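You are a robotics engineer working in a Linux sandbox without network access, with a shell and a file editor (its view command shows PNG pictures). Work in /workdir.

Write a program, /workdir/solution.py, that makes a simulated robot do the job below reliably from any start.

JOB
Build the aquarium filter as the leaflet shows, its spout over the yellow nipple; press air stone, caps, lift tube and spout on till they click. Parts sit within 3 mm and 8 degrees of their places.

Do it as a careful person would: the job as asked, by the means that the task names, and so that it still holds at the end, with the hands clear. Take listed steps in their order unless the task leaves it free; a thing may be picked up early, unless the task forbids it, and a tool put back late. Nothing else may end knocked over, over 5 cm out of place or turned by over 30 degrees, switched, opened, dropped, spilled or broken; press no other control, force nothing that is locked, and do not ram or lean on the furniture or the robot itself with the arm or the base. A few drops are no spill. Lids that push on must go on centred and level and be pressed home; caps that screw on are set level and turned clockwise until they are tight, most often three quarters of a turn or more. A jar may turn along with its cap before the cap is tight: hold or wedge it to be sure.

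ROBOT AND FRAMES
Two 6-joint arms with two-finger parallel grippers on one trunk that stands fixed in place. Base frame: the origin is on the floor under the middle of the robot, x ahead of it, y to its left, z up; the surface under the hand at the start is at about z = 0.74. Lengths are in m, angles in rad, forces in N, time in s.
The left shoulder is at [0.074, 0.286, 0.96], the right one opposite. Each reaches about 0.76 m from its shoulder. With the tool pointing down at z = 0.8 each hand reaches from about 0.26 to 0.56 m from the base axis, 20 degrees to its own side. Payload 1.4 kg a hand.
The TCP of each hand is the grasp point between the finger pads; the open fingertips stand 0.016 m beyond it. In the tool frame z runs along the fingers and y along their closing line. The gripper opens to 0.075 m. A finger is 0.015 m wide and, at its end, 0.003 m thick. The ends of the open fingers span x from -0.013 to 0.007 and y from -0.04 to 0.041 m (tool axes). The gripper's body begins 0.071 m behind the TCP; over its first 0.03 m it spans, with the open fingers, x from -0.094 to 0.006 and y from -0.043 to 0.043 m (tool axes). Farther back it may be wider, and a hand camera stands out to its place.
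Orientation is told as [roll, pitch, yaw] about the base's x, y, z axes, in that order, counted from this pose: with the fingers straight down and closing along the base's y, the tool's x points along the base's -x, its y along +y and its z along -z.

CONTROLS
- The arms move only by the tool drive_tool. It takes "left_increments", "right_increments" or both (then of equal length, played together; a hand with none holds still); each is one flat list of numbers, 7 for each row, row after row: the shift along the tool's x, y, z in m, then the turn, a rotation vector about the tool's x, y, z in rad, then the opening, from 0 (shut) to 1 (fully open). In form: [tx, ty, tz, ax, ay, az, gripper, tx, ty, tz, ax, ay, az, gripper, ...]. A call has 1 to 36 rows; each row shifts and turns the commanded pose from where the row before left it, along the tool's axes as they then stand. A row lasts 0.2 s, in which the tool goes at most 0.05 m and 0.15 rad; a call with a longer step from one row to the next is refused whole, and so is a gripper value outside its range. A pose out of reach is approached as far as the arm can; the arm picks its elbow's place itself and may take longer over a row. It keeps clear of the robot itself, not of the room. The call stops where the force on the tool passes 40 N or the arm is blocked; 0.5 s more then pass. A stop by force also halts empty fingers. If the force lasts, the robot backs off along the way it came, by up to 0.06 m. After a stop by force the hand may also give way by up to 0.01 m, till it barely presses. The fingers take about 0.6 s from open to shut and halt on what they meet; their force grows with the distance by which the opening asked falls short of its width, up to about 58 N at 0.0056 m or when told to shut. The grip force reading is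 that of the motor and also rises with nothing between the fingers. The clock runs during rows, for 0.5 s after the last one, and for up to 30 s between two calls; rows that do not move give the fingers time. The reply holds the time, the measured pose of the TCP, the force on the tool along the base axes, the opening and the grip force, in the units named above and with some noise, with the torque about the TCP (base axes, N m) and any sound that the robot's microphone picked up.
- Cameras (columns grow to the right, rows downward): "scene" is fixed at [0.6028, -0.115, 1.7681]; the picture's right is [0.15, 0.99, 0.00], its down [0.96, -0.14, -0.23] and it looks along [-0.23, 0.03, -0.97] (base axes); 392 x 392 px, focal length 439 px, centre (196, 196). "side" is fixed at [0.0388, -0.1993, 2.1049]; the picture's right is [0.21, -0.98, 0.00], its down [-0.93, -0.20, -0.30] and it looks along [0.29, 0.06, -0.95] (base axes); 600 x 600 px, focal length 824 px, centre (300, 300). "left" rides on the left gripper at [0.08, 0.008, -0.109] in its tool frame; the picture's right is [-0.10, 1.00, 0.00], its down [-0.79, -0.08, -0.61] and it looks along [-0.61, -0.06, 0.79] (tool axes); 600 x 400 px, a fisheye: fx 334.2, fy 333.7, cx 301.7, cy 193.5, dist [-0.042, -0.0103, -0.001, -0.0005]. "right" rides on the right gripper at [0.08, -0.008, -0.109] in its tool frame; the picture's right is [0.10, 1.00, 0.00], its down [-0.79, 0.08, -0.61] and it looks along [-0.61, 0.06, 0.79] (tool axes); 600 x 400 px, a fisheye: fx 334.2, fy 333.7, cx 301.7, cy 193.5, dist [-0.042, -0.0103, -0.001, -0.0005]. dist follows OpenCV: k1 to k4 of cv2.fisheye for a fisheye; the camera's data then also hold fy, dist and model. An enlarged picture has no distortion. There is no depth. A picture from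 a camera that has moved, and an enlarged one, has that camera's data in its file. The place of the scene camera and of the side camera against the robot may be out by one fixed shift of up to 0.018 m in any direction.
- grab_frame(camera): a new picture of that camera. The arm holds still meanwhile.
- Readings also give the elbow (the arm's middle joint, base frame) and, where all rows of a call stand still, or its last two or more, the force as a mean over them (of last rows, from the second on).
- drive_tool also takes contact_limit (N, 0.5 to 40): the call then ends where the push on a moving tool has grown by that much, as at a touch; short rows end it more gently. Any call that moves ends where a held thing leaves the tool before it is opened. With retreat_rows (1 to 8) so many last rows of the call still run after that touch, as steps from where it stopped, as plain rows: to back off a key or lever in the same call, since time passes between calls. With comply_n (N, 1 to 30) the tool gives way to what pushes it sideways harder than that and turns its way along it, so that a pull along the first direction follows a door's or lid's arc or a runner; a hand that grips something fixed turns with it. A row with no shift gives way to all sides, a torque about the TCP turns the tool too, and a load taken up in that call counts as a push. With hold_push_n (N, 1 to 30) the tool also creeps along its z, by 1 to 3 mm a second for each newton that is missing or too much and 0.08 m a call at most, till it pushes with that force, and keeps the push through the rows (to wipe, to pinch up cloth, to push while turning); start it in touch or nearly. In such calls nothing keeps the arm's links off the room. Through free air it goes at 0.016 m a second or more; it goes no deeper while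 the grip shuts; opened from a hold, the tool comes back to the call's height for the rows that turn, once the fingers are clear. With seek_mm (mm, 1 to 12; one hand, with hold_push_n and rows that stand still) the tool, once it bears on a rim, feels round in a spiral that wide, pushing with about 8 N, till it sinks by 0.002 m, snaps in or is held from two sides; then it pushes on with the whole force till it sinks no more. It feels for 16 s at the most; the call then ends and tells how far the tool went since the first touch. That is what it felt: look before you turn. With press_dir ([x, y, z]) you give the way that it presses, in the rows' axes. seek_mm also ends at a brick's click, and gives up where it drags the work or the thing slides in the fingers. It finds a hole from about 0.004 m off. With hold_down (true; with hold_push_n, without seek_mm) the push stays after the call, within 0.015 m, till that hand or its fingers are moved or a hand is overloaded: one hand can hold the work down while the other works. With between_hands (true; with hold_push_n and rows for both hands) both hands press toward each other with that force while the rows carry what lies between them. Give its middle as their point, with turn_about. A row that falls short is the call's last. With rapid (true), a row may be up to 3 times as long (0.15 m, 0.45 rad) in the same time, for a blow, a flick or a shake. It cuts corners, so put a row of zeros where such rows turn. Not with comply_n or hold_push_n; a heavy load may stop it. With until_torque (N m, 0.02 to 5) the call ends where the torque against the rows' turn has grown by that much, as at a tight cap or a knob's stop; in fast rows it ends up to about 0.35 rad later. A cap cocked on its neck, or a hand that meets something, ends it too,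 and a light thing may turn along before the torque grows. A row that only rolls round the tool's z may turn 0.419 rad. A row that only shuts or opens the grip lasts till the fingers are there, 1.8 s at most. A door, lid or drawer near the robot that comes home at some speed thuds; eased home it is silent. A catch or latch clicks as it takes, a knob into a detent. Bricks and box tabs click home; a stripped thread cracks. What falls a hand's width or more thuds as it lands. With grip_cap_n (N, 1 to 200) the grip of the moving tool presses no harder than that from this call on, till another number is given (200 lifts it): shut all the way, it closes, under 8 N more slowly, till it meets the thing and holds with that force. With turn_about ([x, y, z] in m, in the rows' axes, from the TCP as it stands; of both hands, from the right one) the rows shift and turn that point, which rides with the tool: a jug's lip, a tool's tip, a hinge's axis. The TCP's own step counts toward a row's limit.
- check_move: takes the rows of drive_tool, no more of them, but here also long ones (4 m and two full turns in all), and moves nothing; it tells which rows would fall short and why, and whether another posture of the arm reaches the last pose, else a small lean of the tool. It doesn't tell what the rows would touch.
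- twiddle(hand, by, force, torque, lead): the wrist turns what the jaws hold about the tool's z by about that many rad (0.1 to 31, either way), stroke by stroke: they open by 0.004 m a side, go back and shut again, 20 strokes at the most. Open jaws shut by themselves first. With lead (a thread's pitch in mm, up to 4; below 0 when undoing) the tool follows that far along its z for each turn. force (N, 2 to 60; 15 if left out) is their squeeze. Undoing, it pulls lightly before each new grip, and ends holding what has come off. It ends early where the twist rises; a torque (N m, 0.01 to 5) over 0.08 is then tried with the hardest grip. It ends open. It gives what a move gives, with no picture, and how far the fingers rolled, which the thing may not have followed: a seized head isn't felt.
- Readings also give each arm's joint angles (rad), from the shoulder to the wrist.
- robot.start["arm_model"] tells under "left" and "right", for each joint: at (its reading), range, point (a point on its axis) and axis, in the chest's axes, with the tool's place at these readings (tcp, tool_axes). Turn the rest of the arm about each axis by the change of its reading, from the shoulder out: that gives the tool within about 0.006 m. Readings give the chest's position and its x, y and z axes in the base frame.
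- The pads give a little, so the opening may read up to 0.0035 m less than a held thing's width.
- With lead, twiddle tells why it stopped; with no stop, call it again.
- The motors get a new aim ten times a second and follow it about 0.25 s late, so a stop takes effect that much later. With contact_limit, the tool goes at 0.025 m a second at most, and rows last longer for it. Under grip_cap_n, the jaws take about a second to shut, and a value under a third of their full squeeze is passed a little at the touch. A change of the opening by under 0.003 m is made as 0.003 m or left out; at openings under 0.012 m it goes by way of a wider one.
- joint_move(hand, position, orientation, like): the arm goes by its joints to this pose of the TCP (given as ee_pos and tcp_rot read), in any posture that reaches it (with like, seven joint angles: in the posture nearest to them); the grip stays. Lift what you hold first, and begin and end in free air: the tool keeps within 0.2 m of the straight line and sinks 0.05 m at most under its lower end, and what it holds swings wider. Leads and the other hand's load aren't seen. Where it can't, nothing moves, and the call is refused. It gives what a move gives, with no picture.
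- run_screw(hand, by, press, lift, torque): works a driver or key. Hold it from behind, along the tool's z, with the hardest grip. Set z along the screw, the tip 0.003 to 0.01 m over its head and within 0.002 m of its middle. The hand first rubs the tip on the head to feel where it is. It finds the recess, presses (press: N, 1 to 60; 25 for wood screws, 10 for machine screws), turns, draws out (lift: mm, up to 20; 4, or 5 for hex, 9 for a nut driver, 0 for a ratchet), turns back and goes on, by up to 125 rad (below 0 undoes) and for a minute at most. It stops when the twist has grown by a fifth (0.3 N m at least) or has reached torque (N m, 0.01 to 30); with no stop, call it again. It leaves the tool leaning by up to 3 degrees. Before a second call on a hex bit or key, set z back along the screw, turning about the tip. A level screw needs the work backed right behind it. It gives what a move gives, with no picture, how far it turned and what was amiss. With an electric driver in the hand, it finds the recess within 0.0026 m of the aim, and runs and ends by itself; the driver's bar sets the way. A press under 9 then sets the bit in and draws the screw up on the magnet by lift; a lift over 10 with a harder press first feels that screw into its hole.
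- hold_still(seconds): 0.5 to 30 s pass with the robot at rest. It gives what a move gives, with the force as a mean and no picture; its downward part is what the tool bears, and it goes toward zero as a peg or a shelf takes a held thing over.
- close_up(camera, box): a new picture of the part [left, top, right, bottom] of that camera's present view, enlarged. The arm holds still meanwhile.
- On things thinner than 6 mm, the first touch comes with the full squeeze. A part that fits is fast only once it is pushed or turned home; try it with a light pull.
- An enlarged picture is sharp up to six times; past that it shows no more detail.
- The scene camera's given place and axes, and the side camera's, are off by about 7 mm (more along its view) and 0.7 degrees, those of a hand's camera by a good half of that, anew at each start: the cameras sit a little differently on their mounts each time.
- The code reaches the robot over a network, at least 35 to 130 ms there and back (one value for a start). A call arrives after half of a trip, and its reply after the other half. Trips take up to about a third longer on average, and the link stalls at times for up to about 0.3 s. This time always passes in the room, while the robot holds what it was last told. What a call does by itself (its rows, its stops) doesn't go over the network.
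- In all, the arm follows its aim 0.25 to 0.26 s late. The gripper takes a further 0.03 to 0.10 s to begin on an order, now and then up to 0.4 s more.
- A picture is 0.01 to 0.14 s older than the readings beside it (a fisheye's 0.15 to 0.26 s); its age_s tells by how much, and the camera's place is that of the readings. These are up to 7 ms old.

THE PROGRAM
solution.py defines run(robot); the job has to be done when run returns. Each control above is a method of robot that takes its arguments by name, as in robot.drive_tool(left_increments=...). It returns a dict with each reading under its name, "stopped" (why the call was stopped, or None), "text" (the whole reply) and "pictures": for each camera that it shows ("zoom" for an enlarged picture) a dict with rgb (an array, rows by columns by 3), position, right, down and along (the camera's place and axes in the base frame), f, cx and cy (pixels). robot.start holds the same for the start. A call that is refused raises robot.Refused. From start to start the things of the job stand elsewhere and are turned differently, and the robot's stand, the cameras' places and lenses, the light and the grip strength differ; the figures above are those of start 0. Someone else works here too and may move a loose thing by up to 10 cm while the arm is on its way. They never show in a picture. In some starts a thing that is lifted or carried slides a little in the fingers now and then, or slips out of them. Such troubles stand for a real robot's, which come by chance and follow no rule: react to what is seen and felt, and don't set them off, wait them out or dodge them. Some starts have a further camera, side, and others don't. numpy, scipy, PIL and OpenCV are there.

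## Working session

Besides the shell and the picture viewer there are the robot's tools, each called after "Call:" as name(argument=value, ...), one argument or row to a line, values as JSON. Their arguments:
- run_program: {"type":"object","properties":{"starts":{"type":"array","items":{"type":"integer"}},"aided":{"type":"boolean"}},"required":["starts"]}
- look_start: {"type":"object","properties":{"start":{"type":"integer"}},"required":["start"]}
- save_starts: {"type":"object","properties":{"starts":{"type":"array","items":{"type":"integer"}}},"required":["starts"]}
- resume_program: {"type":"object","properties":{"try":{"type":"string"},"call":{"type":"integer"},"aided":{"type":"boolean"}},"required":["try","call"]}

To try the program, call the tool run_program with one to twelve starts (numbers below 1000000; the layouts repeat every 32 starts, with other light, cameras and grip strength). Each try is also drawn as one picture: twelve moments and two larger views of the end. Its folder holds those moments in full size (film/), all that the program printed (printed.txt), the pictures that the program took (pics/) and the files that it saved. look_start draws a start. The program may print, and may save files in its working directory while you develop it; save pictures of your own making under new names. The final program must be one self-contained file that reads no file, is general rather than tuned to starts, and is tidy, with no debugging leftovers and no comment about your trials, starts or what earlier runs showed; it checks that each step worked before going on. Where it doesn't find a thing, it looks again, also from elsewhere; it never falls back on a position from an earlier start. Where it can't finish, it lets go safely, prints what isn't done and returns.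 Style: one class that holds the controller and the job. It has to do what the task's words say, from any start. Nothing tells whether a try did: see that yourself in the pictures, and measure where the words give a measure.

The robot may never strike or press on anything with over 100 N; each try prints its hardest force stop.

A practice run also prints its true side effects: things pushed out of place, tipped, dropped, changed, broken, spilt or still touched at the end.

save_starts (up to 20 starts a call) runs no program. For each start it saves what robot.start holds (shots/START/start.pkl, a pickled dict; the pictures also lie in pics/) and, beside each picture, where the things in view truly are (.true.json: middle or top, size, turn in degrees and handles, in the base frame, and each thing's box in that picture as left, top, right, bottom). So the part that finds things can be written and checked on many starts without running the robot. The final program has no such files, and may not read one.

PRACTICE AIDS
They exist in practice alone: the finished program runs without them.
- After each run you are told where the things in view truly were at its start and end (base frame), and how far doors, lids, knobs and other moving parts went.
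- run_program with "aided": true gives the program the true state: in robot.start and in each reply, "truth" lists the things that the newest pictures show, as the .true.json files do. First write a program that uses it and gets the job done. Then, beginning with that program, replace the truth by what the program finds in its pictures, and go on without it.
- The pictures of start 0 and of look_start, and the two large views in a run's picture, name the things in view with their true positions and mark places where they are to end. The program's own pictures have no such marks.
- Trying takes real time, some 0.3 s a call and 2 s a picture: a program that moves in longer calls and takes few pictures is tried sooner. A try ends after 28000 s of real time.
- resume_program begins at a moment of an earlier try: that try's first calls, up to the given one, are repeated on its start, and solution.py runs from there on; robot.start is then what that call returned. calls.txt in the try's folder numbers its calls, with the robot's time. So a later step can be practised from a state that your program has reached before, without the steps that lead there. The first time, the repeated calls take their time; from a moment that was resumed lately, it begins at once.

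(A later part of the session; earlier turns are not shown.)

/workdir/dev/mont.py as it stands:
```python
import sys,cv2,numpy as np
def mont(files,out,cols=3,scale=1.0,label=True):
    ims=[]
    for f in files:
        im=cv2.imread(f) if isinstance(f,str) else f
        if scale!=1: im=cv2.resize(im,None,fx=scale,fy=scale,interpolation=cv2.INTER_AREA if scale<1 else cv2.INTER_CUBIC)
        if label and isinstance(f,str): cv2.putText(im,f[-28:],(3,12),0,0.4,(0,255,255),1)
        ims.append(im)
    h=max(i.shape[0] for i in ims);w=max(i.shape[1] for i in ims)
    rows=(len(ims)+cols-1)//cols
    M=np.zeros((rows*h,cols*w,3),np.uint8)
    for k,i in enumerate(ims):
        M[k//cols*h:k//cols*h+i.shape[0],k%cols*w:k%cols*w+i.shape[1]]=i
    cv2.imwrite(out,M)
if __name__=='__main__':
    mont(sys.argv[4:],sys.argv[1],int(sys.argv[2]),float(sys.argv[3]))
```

Call:
run_program(
  starts=[21,3,29],
  aided=true,
)

```text
start 21: the program ran to its end; ended at 3 s after 20 calls; force stops 0; side effects: none; picture: runs/003_start21/film.png
truly, at the start (base frame, m): green media cup middle [0.567, 0.07, 0.758], turned 170.0 degrees; ceramic filter ring middle [0.332, 0.301, 0.752], turned -18.0 degrees; green cup lid middle [0.301, -0.008, 0.747], turned 158.0 degrees; coarse black sponge middle [0.439, 0.31, 0.757], turned 108.0 degrees; fine blue sponge middle [0.373, 0.161, 0.752], turned -167.0 degrees; green media cup middle [0.561, -0.298, 0.758], turned 99.0 degrees; ceramic filter ring middle [0.391, 0.061, 0.752], turned -3.0 degrees; green cup lid middle [0.388, -0.184, 0.747], turned -141.0 degrees; coarse black sponge middle [0.461, -0.293, 0.757], turned -114.0 degrees; fine blue sponge middle [0.588, -0.129, 0.752], turned -118.0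 degrees; black end cap middle [0.621, 0.271, 0.748], turned -9.0 degrees; black end cap middle [0.365, -0.337, 0.748], turned 163.0 degrees; blue air stone middle [0.4, -0.011, 0.747], turned -130.0 degrees; clear lift tube middle [0.559, -0.049, 0.755], turned -123.0 degrees; green outlet spout middle [0.476, -0.172, 0.755], turned 87.0 degrees; weighted filter base middle [0.48, -0.01, 0.81], turned -90.0 degrees
truly, at the end (base frame, m): green media cup middle [0.567, 0.07, 0.758], turned 170.0 degrees; ceramic filter ring middle [0.332, 0.301, 0.752], turned -18.0 degrees; green cup lid middle [0.301, -0.008, 0.747], turned 158.0 degrees; coarse black sponge middle [0.439, 0.31, 0.757], turned 108.0 degrees; fine blue sponge middle [0.373, 0.161, 0.752], turned -167.0 degrees; green media cup middle [0.561, -0.298, 0.758], turned 99.0 degrees; ceramic filter ring middle [0.391, 0.061, 0.752], turned -3.0 degrees; green cup lid middle [0.388, -0.184, 0.747], turned -141.0 degrees; coarse black sponge middle [0.461, -0.293, 0.757], turned -114.0 degrees; fine blue sponge middle [0.588, -0.129, 0.752], turned -118.0 degrees; black end cap middle [0.621, 0.271, 0.748], turned -9.0 degrees; black end cap middle [0.365, -0.337, 0.748], turned 163.0 degrees; blue air stone middle [0.4, -0.011, 0.747], turned -130.0 degrees; clear lift tube middle [0.559, -0.049, 0.755], turned -123.0 degrees; green outlet spout middle [0.476, -0.172, 0.755], turned 87.0 degrees; weighted filter base middle [0.48, -0.01, 0.81], turned -90.0 degrees
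, 'right': array([ 0.9216, -0.3881,  0.    ]), 'down': array([-0.3075, -0.7302, -0.6102]), 'along': array([ 0.2368,  0.5624, -0.7923]), 'f': 4117.1, 'cx': -480.0, 'cy': -648.0, 'age_s': 0.031} 0.8591291904449463 None
fine blue sponge [401, 275, 501, 375] (600, 600, 3) {'position': array([ 0.1806, -0.5554,  1.5242]), 'right': array([ 0.9216, -0.3881,  0.    ]), 'down': array([-0.3075, -0.7302, -0.6102]), 'along': array([ 0.2368,  0.5624, -0.7923]), 'f': 4117.1, 'cx': -606.0, 'cy': 150.0, 'age_s': 0.047} 0.6879551410675049 None
black end cap [299, 96, 399, 196] (600, 600, 3) {'position': array([ 0.1806, -0.5554,  1.5242]), 'right': array([ 0.9216, -0.3881,  0.    ]), 'down': array([-0.3075, -0.7302, -0.6102]), 'along': array([ 0.2368,  0.5624, -0.7923]), 'f': 4117.1, 'cx': 6.0, 'cy': 1224.0, 'age_s': 0.043} 0.6376354694366455 None
black end cap [324, 476, 424, 576] (600, 600, 3) {'position': array([ 0.1806, -0.5554,  1.5242]), 'right': array([ 0.9216, -0.3881,  0.    ]), 'down': array([-0.3075, -0.7302, -0.6102]), 'along': array([ 0.2368,  0.5624, -0.7923]), 'f': 4117.1, 'cx': -144.0, 'cy': -1056.0, 'age_s': 0.039} 0.6542260646820068 None
blue air stone [243, 256, 343, 356] (600, 600, 3) {'position': array([ 0.1806, -0.5554,  1.5242]), 'right': array([ 0.9216, -0.3881,  0.    ]), 'down': array([-0.3075, -0.7302, -0.6102]), 'along': array([ 0.2368,  0.5624, -0.7923]), 'f': 4117.1, 'cx': 342.0, 'cy': 264.0, 'age_s': 0.035} 0.7140467166900635 None
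clear lift tube [316, 198, 496, 378] (600, 600, 3) {'position': array([ 0.1806, -0.5554,  1.5242]), 'right': array([ 0.9216, -0.3881,  0.    ]), 'down': array([-0.3075, -0.7302, -0.6102]), 'along': array([ 0.2368,  0.5624, -0.7923]), 'f': 2287.3, 'cx': -53.3, 'cy': 340.0, 'age_s': 0.018} 0.7626004219055176 None
green outlet spout [344, 325, 444, 425] (600, 600, 3) {'position': array([ 0.1806, -0.5554,  1.5242]), 'right': array([ 0.9216, -0.3881,  0.    ]), 'down': array([-0.3075, -0.7302, -0.6102]), 'along': array([ 0.2368,  0.5624, -0.7923]), 'f': 4117.1, 'cx': -264.0, 'cy': -150.0, 'age_s': 0.038} 0.8010275363922119 None
weighted filter base [256, 170, 436, 350] (600, 600, 3) {'position': array([ 0.1806, -0.5554,  1.5242]), 'right': array([ 0.9216, -0.3881,  0.    ]), 'down': array([-0.3075, -0.7302, -0.6102]), 'along': array([ 0.2368,  0.5624, -0.7923]), 'f': 2287.3, 'cx': 146.7, 'cy': 433.3, 'age_s': 0.034} 0.7606415748596191 None
3.33 times; it has an f, cx and cy of its own
ref 633 is not a number from 0 to 600

start 3: the program ran to its end; ended at 2 s after 20 calls; force stops 0; side effects: none; picture: runs/003_start3/film.png
truly, at the start (base frame, m): green media cup middle [0.362, 0.143, 0.758], turned -93.0 degrees; ceramic filter ring middle [0.575, 0.287, 0.752], turned 92.0 degrees; green cup lid middle [0.451, 0.184, 0.747], turned -38.0 degrees; coarse black sponge middle [0.617, 0.068, 0.757], turned 4.0 degrees; fine blue sponge middle [0.45, 0.365, 0.752], turned 44.0 degrees; green media cup middle [0.711, -0.326, 0.758], turned 138.0 degrees; ceramic filter ring middle [0.542, -0.177, 0.752], turned 172.0 degrees; green cup lid middle [0.517, -0.303, 0.747], turned -4.0 degrees; coarse black sponge middle [0.43, -0.158, 0.757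], turned 132.0 degrees; fine blue sponge middle [0.618, -0.177, 0.752], turned 102.0 degrees; black end cap middle [0.361, 0.244, 0.748], turned -7.0 degrees; black end cap middle [0.384, -0.265, 0.748], turned 119.0 degrees; blue air stone middle [0.418, -0.051, 0.747], turned 141.0 degrees; clear lift tube middle [0.675, 0.268, 0.755], turned -86.0 degrees; green outlet spout middle [0.411, 0.056, 0.755], turned 115.0 degrees; weighted filter base middle [0.53, -0.01, 0.81], turned -90.0 degrees
truly, at the end (base frame, m): green media cup middle [0.362, 0.143, 0.758], turned -93.0 degrees; ceramic filter ring middle [0.575, 0.287, 0.752], turned 92.0 degrees; green cup lid middle [0.451, 0.184, 0.747], turned -38.0 degrees; coarse black sponge middle [0.617, 0.068, 0.757], turned 4.0 degrees; fine blue sponge middle [0.45, 0.365, 0.752], turned 44.0 degrees; green media cup middle [0.711, -0.326, 0.758], turned 138.0 degrees; ceramic filter ring middle [0.542, -0.177, 0.752], turned 172.0 degrees; green cup lid middle [0.517, -0.303, 0.747], turned -4.0 degrees; coarse black sponge middle [0.43, -0.158, 0.757], turned 132.0 degrees; fine blue sponge middle [0.618, -0.177, 0.752], turned 102.0 degrees; black end cap middle [0.361, 0.244, 0.748], turned -7.0 degrees; black end cap middle [0.384, -0.265, 0.748], turned 119.0 degrees; blue air stone middle [0.418, -0.051, 0.747], turned 141.0 degrees; clear lift tube middle [0.675, 0.268, 0.755], turned -86.0 degrees; green outlet spout middle [0.411, 0.056, 0.755], turned 115.0 degrees; weighted filter base middle [0.53, -0.01, 0.81], turned -90.0 degrees
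11] (600, 600, 3) {'position': array([0.2207, 0.824 , 1.3836]), 'right': array([-0.9368, -0.3498,  0.    ]), 'down': array([-0.2017,  0.5401, -0.8171]), 'along': array([ 0.2858, -0.7655, -0.5765]), 'f': 4523.3, 'cx': -264.0, 'cy': 534.0, 'age_s': 0.121} 0.8136086463928223 None
fine blue sponge [236, 186, 336, 286] (600, 600, 3) {'position': array([0.2207, 0.824 , 1.3836]), 'right': array([-0.9368, -0.3498,  0.    ]), 'down': array([-0.2017,  0.5401, -0.8171]), 'along': array([ 0.2858, -0.7655, -0.5765]), 'f': 4523.3, 'cx': 384.0, 'cy': 684.0, 'age_s': 0.078} 0.6258728504180908 None
black end cap [313, 407, 413, 507] (600, 600, 3) {'position': array([0.2207, 0.824 , 1.3836]), 'right': array([-0.9368, -0.3498,  0.    ]), 'down': array([-0.2017,  0.5401, -0.8171]), 'along': array([ 0.2858, -0.7655, -0.5765]), 'f': 4523.3, 'cx': -78.0, 'cy': -642.0, 'age_s': 0.111} 0.6004781723022461 None
black end cap [387, 188, 487, 288] (600, 600, 3) {'position': array([0.2207, 0.824 , 1.3836]), 'right': array([-0.9368, -0.3498,  0.    ]), 'down': array([-0.2017,  0.5401, -0.8171]), 'along': array([ 0.2858, -0.7655, -0.5765]), 'f': 4523.3, 'cx': -522.0, 'cy': 672.0, 'age_s': 0.078} 0.6187317371368408 None
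blue air stone [333, 255, 433, 355] (600, 600, 3) {'position': array([0.2207, 0.824 , 1.3836]), 'right': array([-0.9368, -0.3498,  0.    ]), 'down': array([-0.2017,  0.5401, -0.8171]), 'along': array([ 0.2858, -0.7655, -0.5765]), 'f': 4523.3, 'cx': -198.0, 'cy': 270.0, 'age_s': 0.111} 0.6275548934936523 None
clear lift tube [20, 309, 200, 489] (600, 600, 3) {'position': array([0.2207, 0.824 , 1.3836]), 'right': array([-0.9368, -0.3498,  0.    ]), 'down': array([-0.2017,  0.5401, -0.8171]), 'along': array([ 0.2858, -0.7655, -0.5765]), 'f': 2513.0, 'cx': 933.3, 'cy': -30.0, 'age_s': 0.068} 0.5949051380157471 None
green outlet spout [317, 295, 417, 395] (600, 600, 3) {'position': array([0.2207, 0.824 , 1.3836]), 'right': array([-0.9368, -0.3498,  0.    ]), 'down': array([-0.2017,  0.5401, -0.8171]), 'along': array([ 0.2858, -0.7655, -0.5765]), 'f': 4523.3, 'cx': -102.0, 'cy': 30.0, 'age_s': 0.101} 0.9879298210144043 None
weighted filter base [211, 178, 391, 358] (600, 600, 3) {'position': array([0.2207, 0.824 , 1.3836]), 'right': array([-0.9368, -0.3498,  0.    ]), 'down': array([-0.2017,  0.5401, -0.8171]), 'along': array([ 0.2858, -0.7655, -0.5765]), 'f': 2513.0, 'cx': 296.7, 'cy': 406.7, 'age_s': 0.068} 0.6495349407196045 None
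3.33 times; it has an f, cx and cy of its own

start 29: the program ran to its end; ended at 1 s after 20 calls; force stops 0; side effects: none; picture: runs/003_start29/film.png
truly, at the start (base frame, m): green media cup middle [0.354, -0.004, 0.758], turned 64.0 degrees; ceramic filter ring middle [0.626, 0.141, 0.752], turned -146.0 degrees; green cup lid middle [0.385, 0.13, 0.747], turned -167.0 degrees; coarse black sponge middle [0.529, 0.217, 0.757], turned -163.0 degrees; fine blue sponge middle [0.525, -0.019, 0.752], turned 139.0 degrees; green media cup middle [0.556, -0.431, 0.758], turned 133.0 degrees; ceramic filter ring middle [0.535, -0.133, 0.752], turned -162.0 degrees; green cup lid middle [0.279, -0.398, 0.747], turned -32.0 degrees; coarse black sponge middle [0.46, -0.404, 0.757], turned -34.0 degrees; fine blue sponge middle [0.303, -0.191, 0.752], turned -43.0 degrees; black end cap middle [0.247, 0.093, 0.748], turned -53.0 degrees; black end cap middle [0.55, -0.264, 0.748], turned 47.0 degrees; blue air stone middle [0.459, 0.061, 0.747], turned -175.0 degrees; clear lift tube middle [0.493, -0.233, 0.755], turned 89.0 degrees; green outlet spout middle [0.288, -0.085, 0.755], turned 103.0 degrees; weighted filter base middle [0.43, -0.16, 0.81], turned -90.0 degrees
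truly, at the end (base frame, m): green media cup middle [0.354, -0.004, 0.758], turned 64.0 degrees; ceramic filter ring middle [0.626, 0.141, 0.752], turned -146.0 degrees; green cup lid middle [0.385, 0.13, 0.747], turned -167.0 degrees; coarse black sponge middle [0.529, 0.217, 0.757], turned -163.0 degrees; fine blue sponge middle [0.525, -0.019, 0.752], turned 139.0 degrees; green media cup middle [0.556, -0.431, 0.758], turned 133.0 degrees; ceramic filter ring middle [0.535, -0.133, 0.752], turned -162.0 degrees; green cup lid middle [0.279, -0.398, 0.747], turned -32.0 degrees; coarse black sponge middle [0.46, -0.404, 0.757], turned -34.0 degrees; fine blue sponge middle [0.303, -0.191, 0.752], turned -43.0 degrees; black end cap middle [0.247, 0.093, 0.748], turned -53.0 degrees; black end cap middle [0.55, -0.264, 0.748], turned 47.0 degrees; blue air stone middle [0.459, 0.061, 0.747], turned -175.0 degrees; clear lift tube middle [0.493, -0.233, 0.755], turned 89.0 degrees; green outlet spout middle [0.288, -0.085, 0.755], turned 103.0 degrees; weighted filter base middle [0.43, -0.16, 0.81], turned -90.0 degrees
33, 252] (600, 600, 3) {'position': array([0.1557, 0.0629, 1.7725]), 'right': array([-0.4024, -0.9155,  0.    ]), 'down': array([-0.8785,  0.3862, -0.2811]), 'along': array([ 0.2574, -0.1131, -0.9597]), 'f': 3995.4, 'cx': -798.0, 'cy': 888.0, 'age_s': 0.093} 0.6677563190460205 None
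fine blue sponge [360, 287, 460, 387] (600, 600, 3) {'position': array([0.1557, 0.0629, 1.7725]), 'right': array([-0.4024, -0.9155,  0.    ]), 'down': array([-0.8785,  0.3862, -0.2811]), 'along': array([ 0.2574, -0.1131, -0.9597]), 'f': 3995.4, 'cx': -360.0, 'cy': 78.0, 'age_s': 0.087} 0.6085634231567383 None
black end cap [207, 395, 307, 495] (600, 600, 3) {'position': array([0.1557, 0.0629, 1.7725]), 'right': array([-0.4024, -0.9155,  0.    ]), 'down': array([-0.8785,  0.3862, -0.2811]), 'along': array([ 0.2574, -0.1131, -0.9597]), 'f': 3995.4, 'cx': 558.0, 'cy': -570.0, 'age_s': 0.09} 0.604180097579956 None
black end cap [333, 140, 433, 240] (600, 600, 3) {'position': array([0.1557, 0.0629, 1.7725]), 'right': array([-0.4024, -0.9155,  0.    ]), 'down': array([-0.8785,  0.3862, -0.2811]), 'along': array([ 0.2574, -0.1131, -0.9597]), 'f': 3995.4, 'cx': -198.0, 'cy': 960.0, 'age_s': 0.094} 0.6305913925170898 None
blue air stone [174, 263, 274, 363] (600, 600, 3) {'position': array([0.1557, 0.0629, 1.7725]), 'right': array([-0.4024, -0.9155,  0.    ]), 'down': array([-0.8785,  0.3862, -0.2811]), 'along': array([ 0.2574, -0.1131, -0.9597]), 'f': 3995.4, 'cx': 756.0, 'cy': 222.0, 'age_s': 0.107} 0.6320943832397461 None
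clear lift tube [292, 134, 472, 314] (600, 600, 3) {'position': array([0.1557, 0.0629, 1.7725]), 'right': array([-0.4024, -0.9155,  0.    ]), 'down': array([-0.8785,  0.3862, -0.2811]), 'along': array([ 0.2574, -0.1131, -0.9597]), 'f': 2219.7, 'cx': 26.7, 'cy': 553.3, 'age_s': 0.101} 0.69000244140625 None
green outlet spout [303, 323, 403, 423] (600, 600, 3) {'position': array([0.1557, 0.0629, 1.7725]), 'right': array([-0.4024, -0.9155,  0.    ]), 'down': array([-0.8785,  0.3862, -0.2811]), 'along': array([ 0.2574, -0.1131, -0.9597]), 'f': 3995.4, 'cx': -18.0, 'cy': -138.0, 'age_s': 0.084} 0.6499109268188477 None
weighted filter base [271, 173, 451, 353] (600, 600, 3) {'position': array([0.1557, 0.0629, 1.7725]), 'right': array([-0.4024, -0.9155,  0.    ]), 'down': array([-0.8785,  0.3862, -0.2811]), 'along': array([ 0.2574, -0.1131, -0.9597]), 'f': 2219.7, 'cx': 96.7, 'cy': 423.3, 'age_s': 0.078} 0.6329855918884277 None
3.33 times; it has an f, cx and cy of its own
```

```bash
cd /workdir; ls runs/003_start21 runs/003_start21/pics | head -70 | tr '\n' ' '; head -c 1500 runs/003_start21/printed.txt; cd runs/003_start21/pics; python3 /workdir/dev/mont.py /tmp/m1.png 2 1.2 $(ls *zoom.png | tail -3) $(ls ../../003_start29/pics/*zoom.png | tail -1);  python3 /workdir/dev/mont.py /tmp/m2.png 2 1.2 $(ls ../../003_start3/pics/*zoom.png | tail -4)
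```

```text
runs/003_start21: calls.txt film film.png pics printed.txt solution.py zooms.pkl  runs/003_start21/pics: 000_left.json 000_left.png 000_right.json 000_right.png 000_scene.json 000_scene.png 000_side.json 000_side.png 001_zoom.json 001_zoom.png 002_zoom.json 002_zoom.png 003_zoom.json 003_zoom.png 004_zoom.json 004_zoom.png 005_zoom.json 005_zoom.png 006_zoom.json 006_zoom.png 007_zoom.json 007_zoom.png 008_zoom.json 008_zoom.png 009_zoom.json 009_zoom.png 010_zoom.json 010_zoom.png 011_zoom.json 011_zoom.png 012_zoom.json 012_zoom.png 013_zoom.json 013_zoom.png 014_zoom.json 014_zoom.png 015_zoom.json 015_zoom.png 016_zoom.json 016_zoom.png 017_zoom.json 017_zoom.png 018_zoom.json 018_zoom.png 019_zoom.json 019_zoom.png ['Refused', 'start']
[{'name': 'green media cup', 'centre': [0.567, 0.07, 0.758], 'size': [0.056, 0.056, 0.036], 'yaw': 170.0, 'tilt': 0, 'foot_top_z': [0.74, 0.776]}, {'name': 'ceramic filter ring', 'centre': [0.332, 0.301, 0.752], 'size': [0.046, 0.046, 0.025], 'yaw': -18.0, 'tilt': 0, 'foot_top_z': [0.74, 0.765]}, {'name': 'green cup lid', 'centre': [0.301, -0.008, 0.747], 'size': [0.056, 0.056, 0.014], 'yaw': 158.0, 'tilt': 0, 'foot_top_z': [0.74, 0.754]}, {'name': 'coarse black sponge', 'centre': [0.439, 0.31, 0.757], 'size': [0.056, 0.056, 0.035], 'yaw': 108.0, 'tilt': 0, 'foot_top_z': [0.74, 0.775]}, {'name': 'fine blue sponge', 'centre': [0.373, 0.161, 0.752], 'size': [0.056, 0.056, 0.025], 'yaw': -167.0, 'tilt': 0, 'foot_top_z': [0.74, 0.765]}, {'name': 'green media cup', 'centre': [0.561, -0.298, 0.758], 'size': [0.056, 0.056, 0.036], 'yaw': 99.0, 'tilt': 0, 'foot_top_z': [0.74, 0.776]}, {'name': 'ceramic filter ring', 'centre': [0.391, 0.061, 0.752], 'size': [0.046, 0.046, 0.025], 'yaw': -3.0, 'tilt': 0, 'foot_top_z': [0.74, 0.765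]}, {'name': 'green cup lid', 'centre': [0.388, -0.184, 0.747], 'size': [0.056, 0.056, 0.014], 'yaw': -141.0, 'tilt': 0, 'foot_top_z': [0.74, 0.754]}, {'name': 'coarse black sponge', 'centre': [0.461, -0.293, 0.757], 'size': [0.056, 0.056, 0.035], 'yaw': -114.0, 'tilt': 0, 'foot_top_z': [0.74, 0.775]}, {'name': 'fine blue sponge', 'centre': [0.588, -0.129, 0.752], 'size': [0.056, 0.056, 0.025], 'yaw': -118.0, 'tilt': 0, 'foot_top_z': [0.74
```

View /tmp/m1.png

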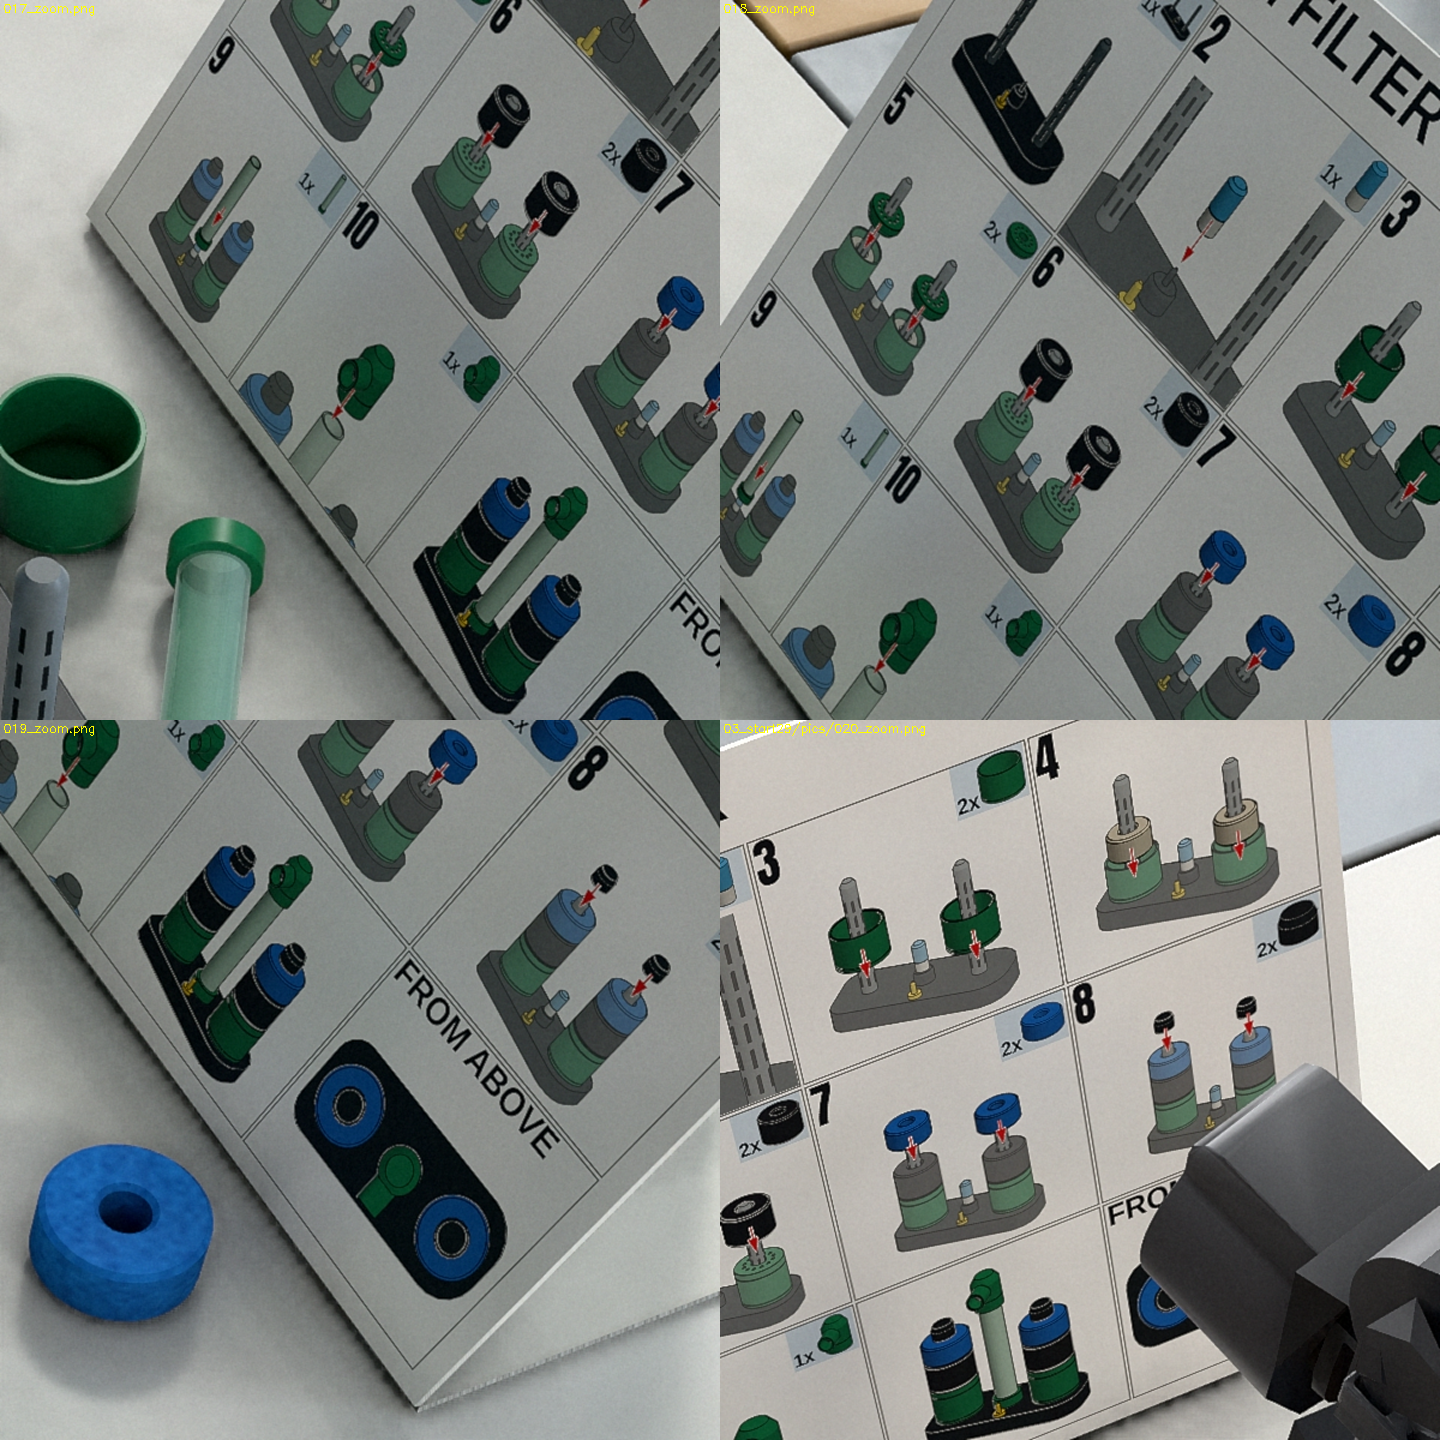

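```bash
cd /workdir/runs; python3 /workdir/dev/mont.py /tmp/m1.png 4 0.7 003_start21/pics/0{13,15,16,12}_zoom.png 003_start3/pics/0{13,14,15,16,03,11,02}_zoom.png 003_start29/pics/001_zoom.png
```

```text
(no output)
```

View /tmp/m1.png

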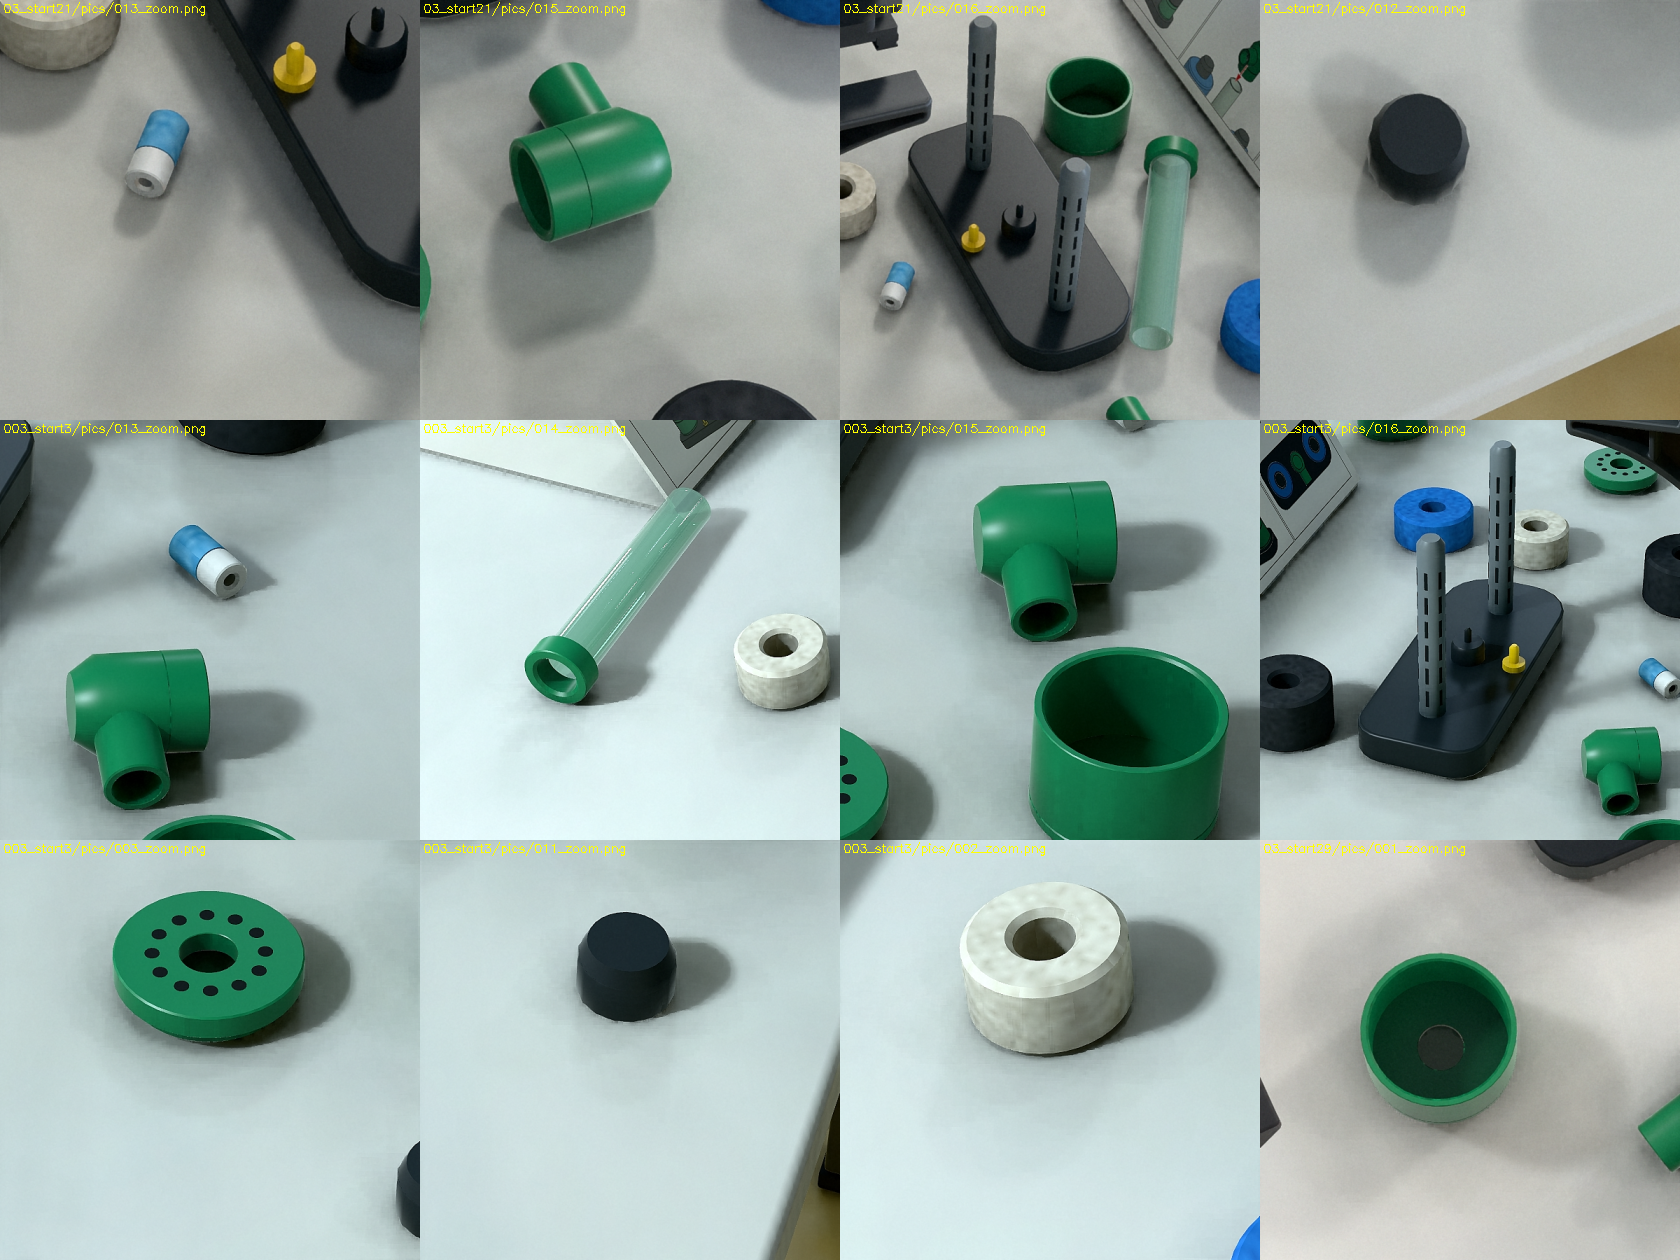

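```bash
cd /workdir; cat > solution.py <<'E'
import numpy as np, cv2, time, pickle
from scipy.spatial.transform import Rotation as Rot
R0=np.diag([-1.,1,-1])
def pose(r,h): return np.array(r[h+'_ee_pos']), Rot.from_euler('xyz',r[h+'_tcp_rot']).as_matrix()@R0
def run(robot):
    log=[]
    f=open('log.txt','w')
    def call(name,**k):
        t0=time.time()
        try: r=getattr(robot,name)(**k)
        except robot.Refused as e:
            print('REFUSED',name,e,file=f); return None
        t1=time.time()
        pics=list(r.get('pictures',{}))
        log.append((name,k,{a:b for a,b in r.items() if a!='pictures'}))
        print(name,str(k)[:90],'%.2f'%(t1-t0),pics,r.get('time'),r.get('left_ee_pos'),r.get('left_tcp_rot'),r.get('left_contact_force'),r.get('left_joint angles'),r.get('stopped'),file=f)
        return r
    def mv(d,n=1,g=1,still=0):
        return call('drive_tool',left_increments=(list(d)+[0]*(6-len(d))+[g])*n+[0,0,0,0,0,0,g]*still)
    r=mv([0,0,0]); print(r['text'],type(r),type(r['pictures']),list(r),file=f)
    mv([0,0,0]);mv([0,0,0])
    mv([-0.03,0,0.0],4)
    mv([0,0,0]);mv([0,0,0])
    r=call('hold_still',seconds=2); print(r['text'],file=f)
    for ax in range(3):
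        for sg in(1,-1):
            for i in range(8):
                d=[0,0,0];d[ax]=sg*0.0015
                mv(d)
    r=call('joint_move',hand='left',position=[0.35,0.2,0.98],orientation=[0,0,0]); print(r['text'],file=f)
    mv([0,0,0]);mv([0,0,0])
    r=call('joint_move',hand='left',position=[0.35,0.2,0.98],orientation=[0.3,-0.4,0.8]); print(r['text'],file=f)
    mv([0,0,0]);mv([0,0,0])
    r=call('joint_move',hand='left',position=[0.352,0.2,0.98],orientation=[0.3,-0.4,0.8])
    r=call('check_move',left_increments=[0,0,0.1,0,0,0,1,-0.8,0,0,0,0,0,1]); print(r,file=f)
    r=call('joint_move',hand='left',position=[0.35,0.2,0.98],orientation=[0,0,0])
    r=call('grab_frame',camera='left'); print(r['text'],list(r),file=f)
    for box in ([200,100,400,300],[0,0,600,400],[250,100,350,167],[150,50,450,250],[270,130,330,190],[0,0,200,200]):
        r=call('close_up',camera='left',box=box); z=r['pictures']['zoom']; print(r['text'],z['rgb'].shape,{k:v for k,v in z.items() if k!='rgb'},file=f)
    for box in ([0,0,392,392],[0,0,196,196],[100,100,300,200],[100,100,165,165]):
        r=call('close_up',camera='scene',box=box); z=r['pictures']['zoom']; print(r['text'],z['rgb'].shape,{k:v for k,v in z.items() if k!='rgb'},file=f)
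    pickle.dump(log,open('log.pkl','wb')); f.close()
E
```

```text
(no output)
```

Call:
run_program(
  starts=[0],
  aided=true,
)

```text
start 0: the program ran to its end; ended at 57 s after 75 calls; force stops 0; side effects: none; picture: runs/004_start0/film.png
truly, at the start (base frame, m): green media cup middle [0.549, 0.071, 0.758], turned -92.0 degrees; ceramic filter ring middle [0.341, 0.164, 0.752], turned 55.0 degrees; green cup lid middle [0.599, 0.232, 0.747], turned -97.0 degrees; coarse black sponge middle [0.383, -0.101, 0.757], turned -92.0 degrees; fine blue sponge middle [0.465, 0.075, 0.752], turned -55.0 degrees; green media cup middle [0.36, -0.417, 0.758], turned -64.0 degrees; ceramic filter ring middle [0.593, -0.179, 0.752], turned -88.0 degrees; green cup lid middle [0.27, 0.076, 0.747], turned -74.0 degrees; coarse black sponge middle [0.315, -0.214, 0.757], turned 158.0 degrees; fine blue sponge middle [0.333, -0.306, 0.752], turned -83.0 degrees; black end cap middle [0.36, 0.028, 0.748], turned -26.0 degrees; black end cap middle [0.584, -0.241, 0.748], turned -56.0 degrees; blue air stone middle [0.405, -0.324, 0.747], turned 0.0 degrees; clear lift tube middle [0.49, -0.309, 0.755], turned -75.0 degrees; green outlet spout middle [0.575, -0.345, 0.755], turned 158.0 degrees; weighted filter base middle [0.48, -0.11, 0.81], turned -90.0 degrees
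truly, at the end (base frame, m): green media cup middle [0.549, 0.071, 0.758], turned -92.0 degrees; ceramic filter ring middle [0.341, 0.164, 0.752], turned 55.0 degrees; green cup lid middle [0.599, 0.232, 0.747], turned -97.0 degrees; coarse black sponge middle [0.383, -0.101, 0.757], turned -92.0 degrees; fine blue sponge middle [0.465, 0.075, 0.752], turned -55.0 degrees; green media cup middle [0.36, -0.417, 0.758], turned -64.0 degrees; ceramic filter ring middle [0.593, -0.179, 0.752], turned -88.0 degrees; green cup lid middle [0.27, 0.076, 0.747], turned -74.0 degrees; coarse black sponge middle [0.315, -0.214, 0.757], turned 158.0 degrees; fine blue sponge middle [0.333, -0.306, 0.752], turned -83.0 degrees; black end cap middle [0.36, 0.028, 0.748], turned -26.0 degrees; black end cap middle [0.584, -0.241, 0.748], turned -56.0 degrees; blue air stone middle [0.405, -0.324, 0.747], turned 0.0 degrees; clear lift tube middle [0.49, -0.309, 0.755], turned -75.0 degrees; green outlet spout middle [0.575, -0.345, 0.755], turned 158.0 degrees; lavender soap middle [0.35, 0.405, 0.75], turned -86.0 degrees
```

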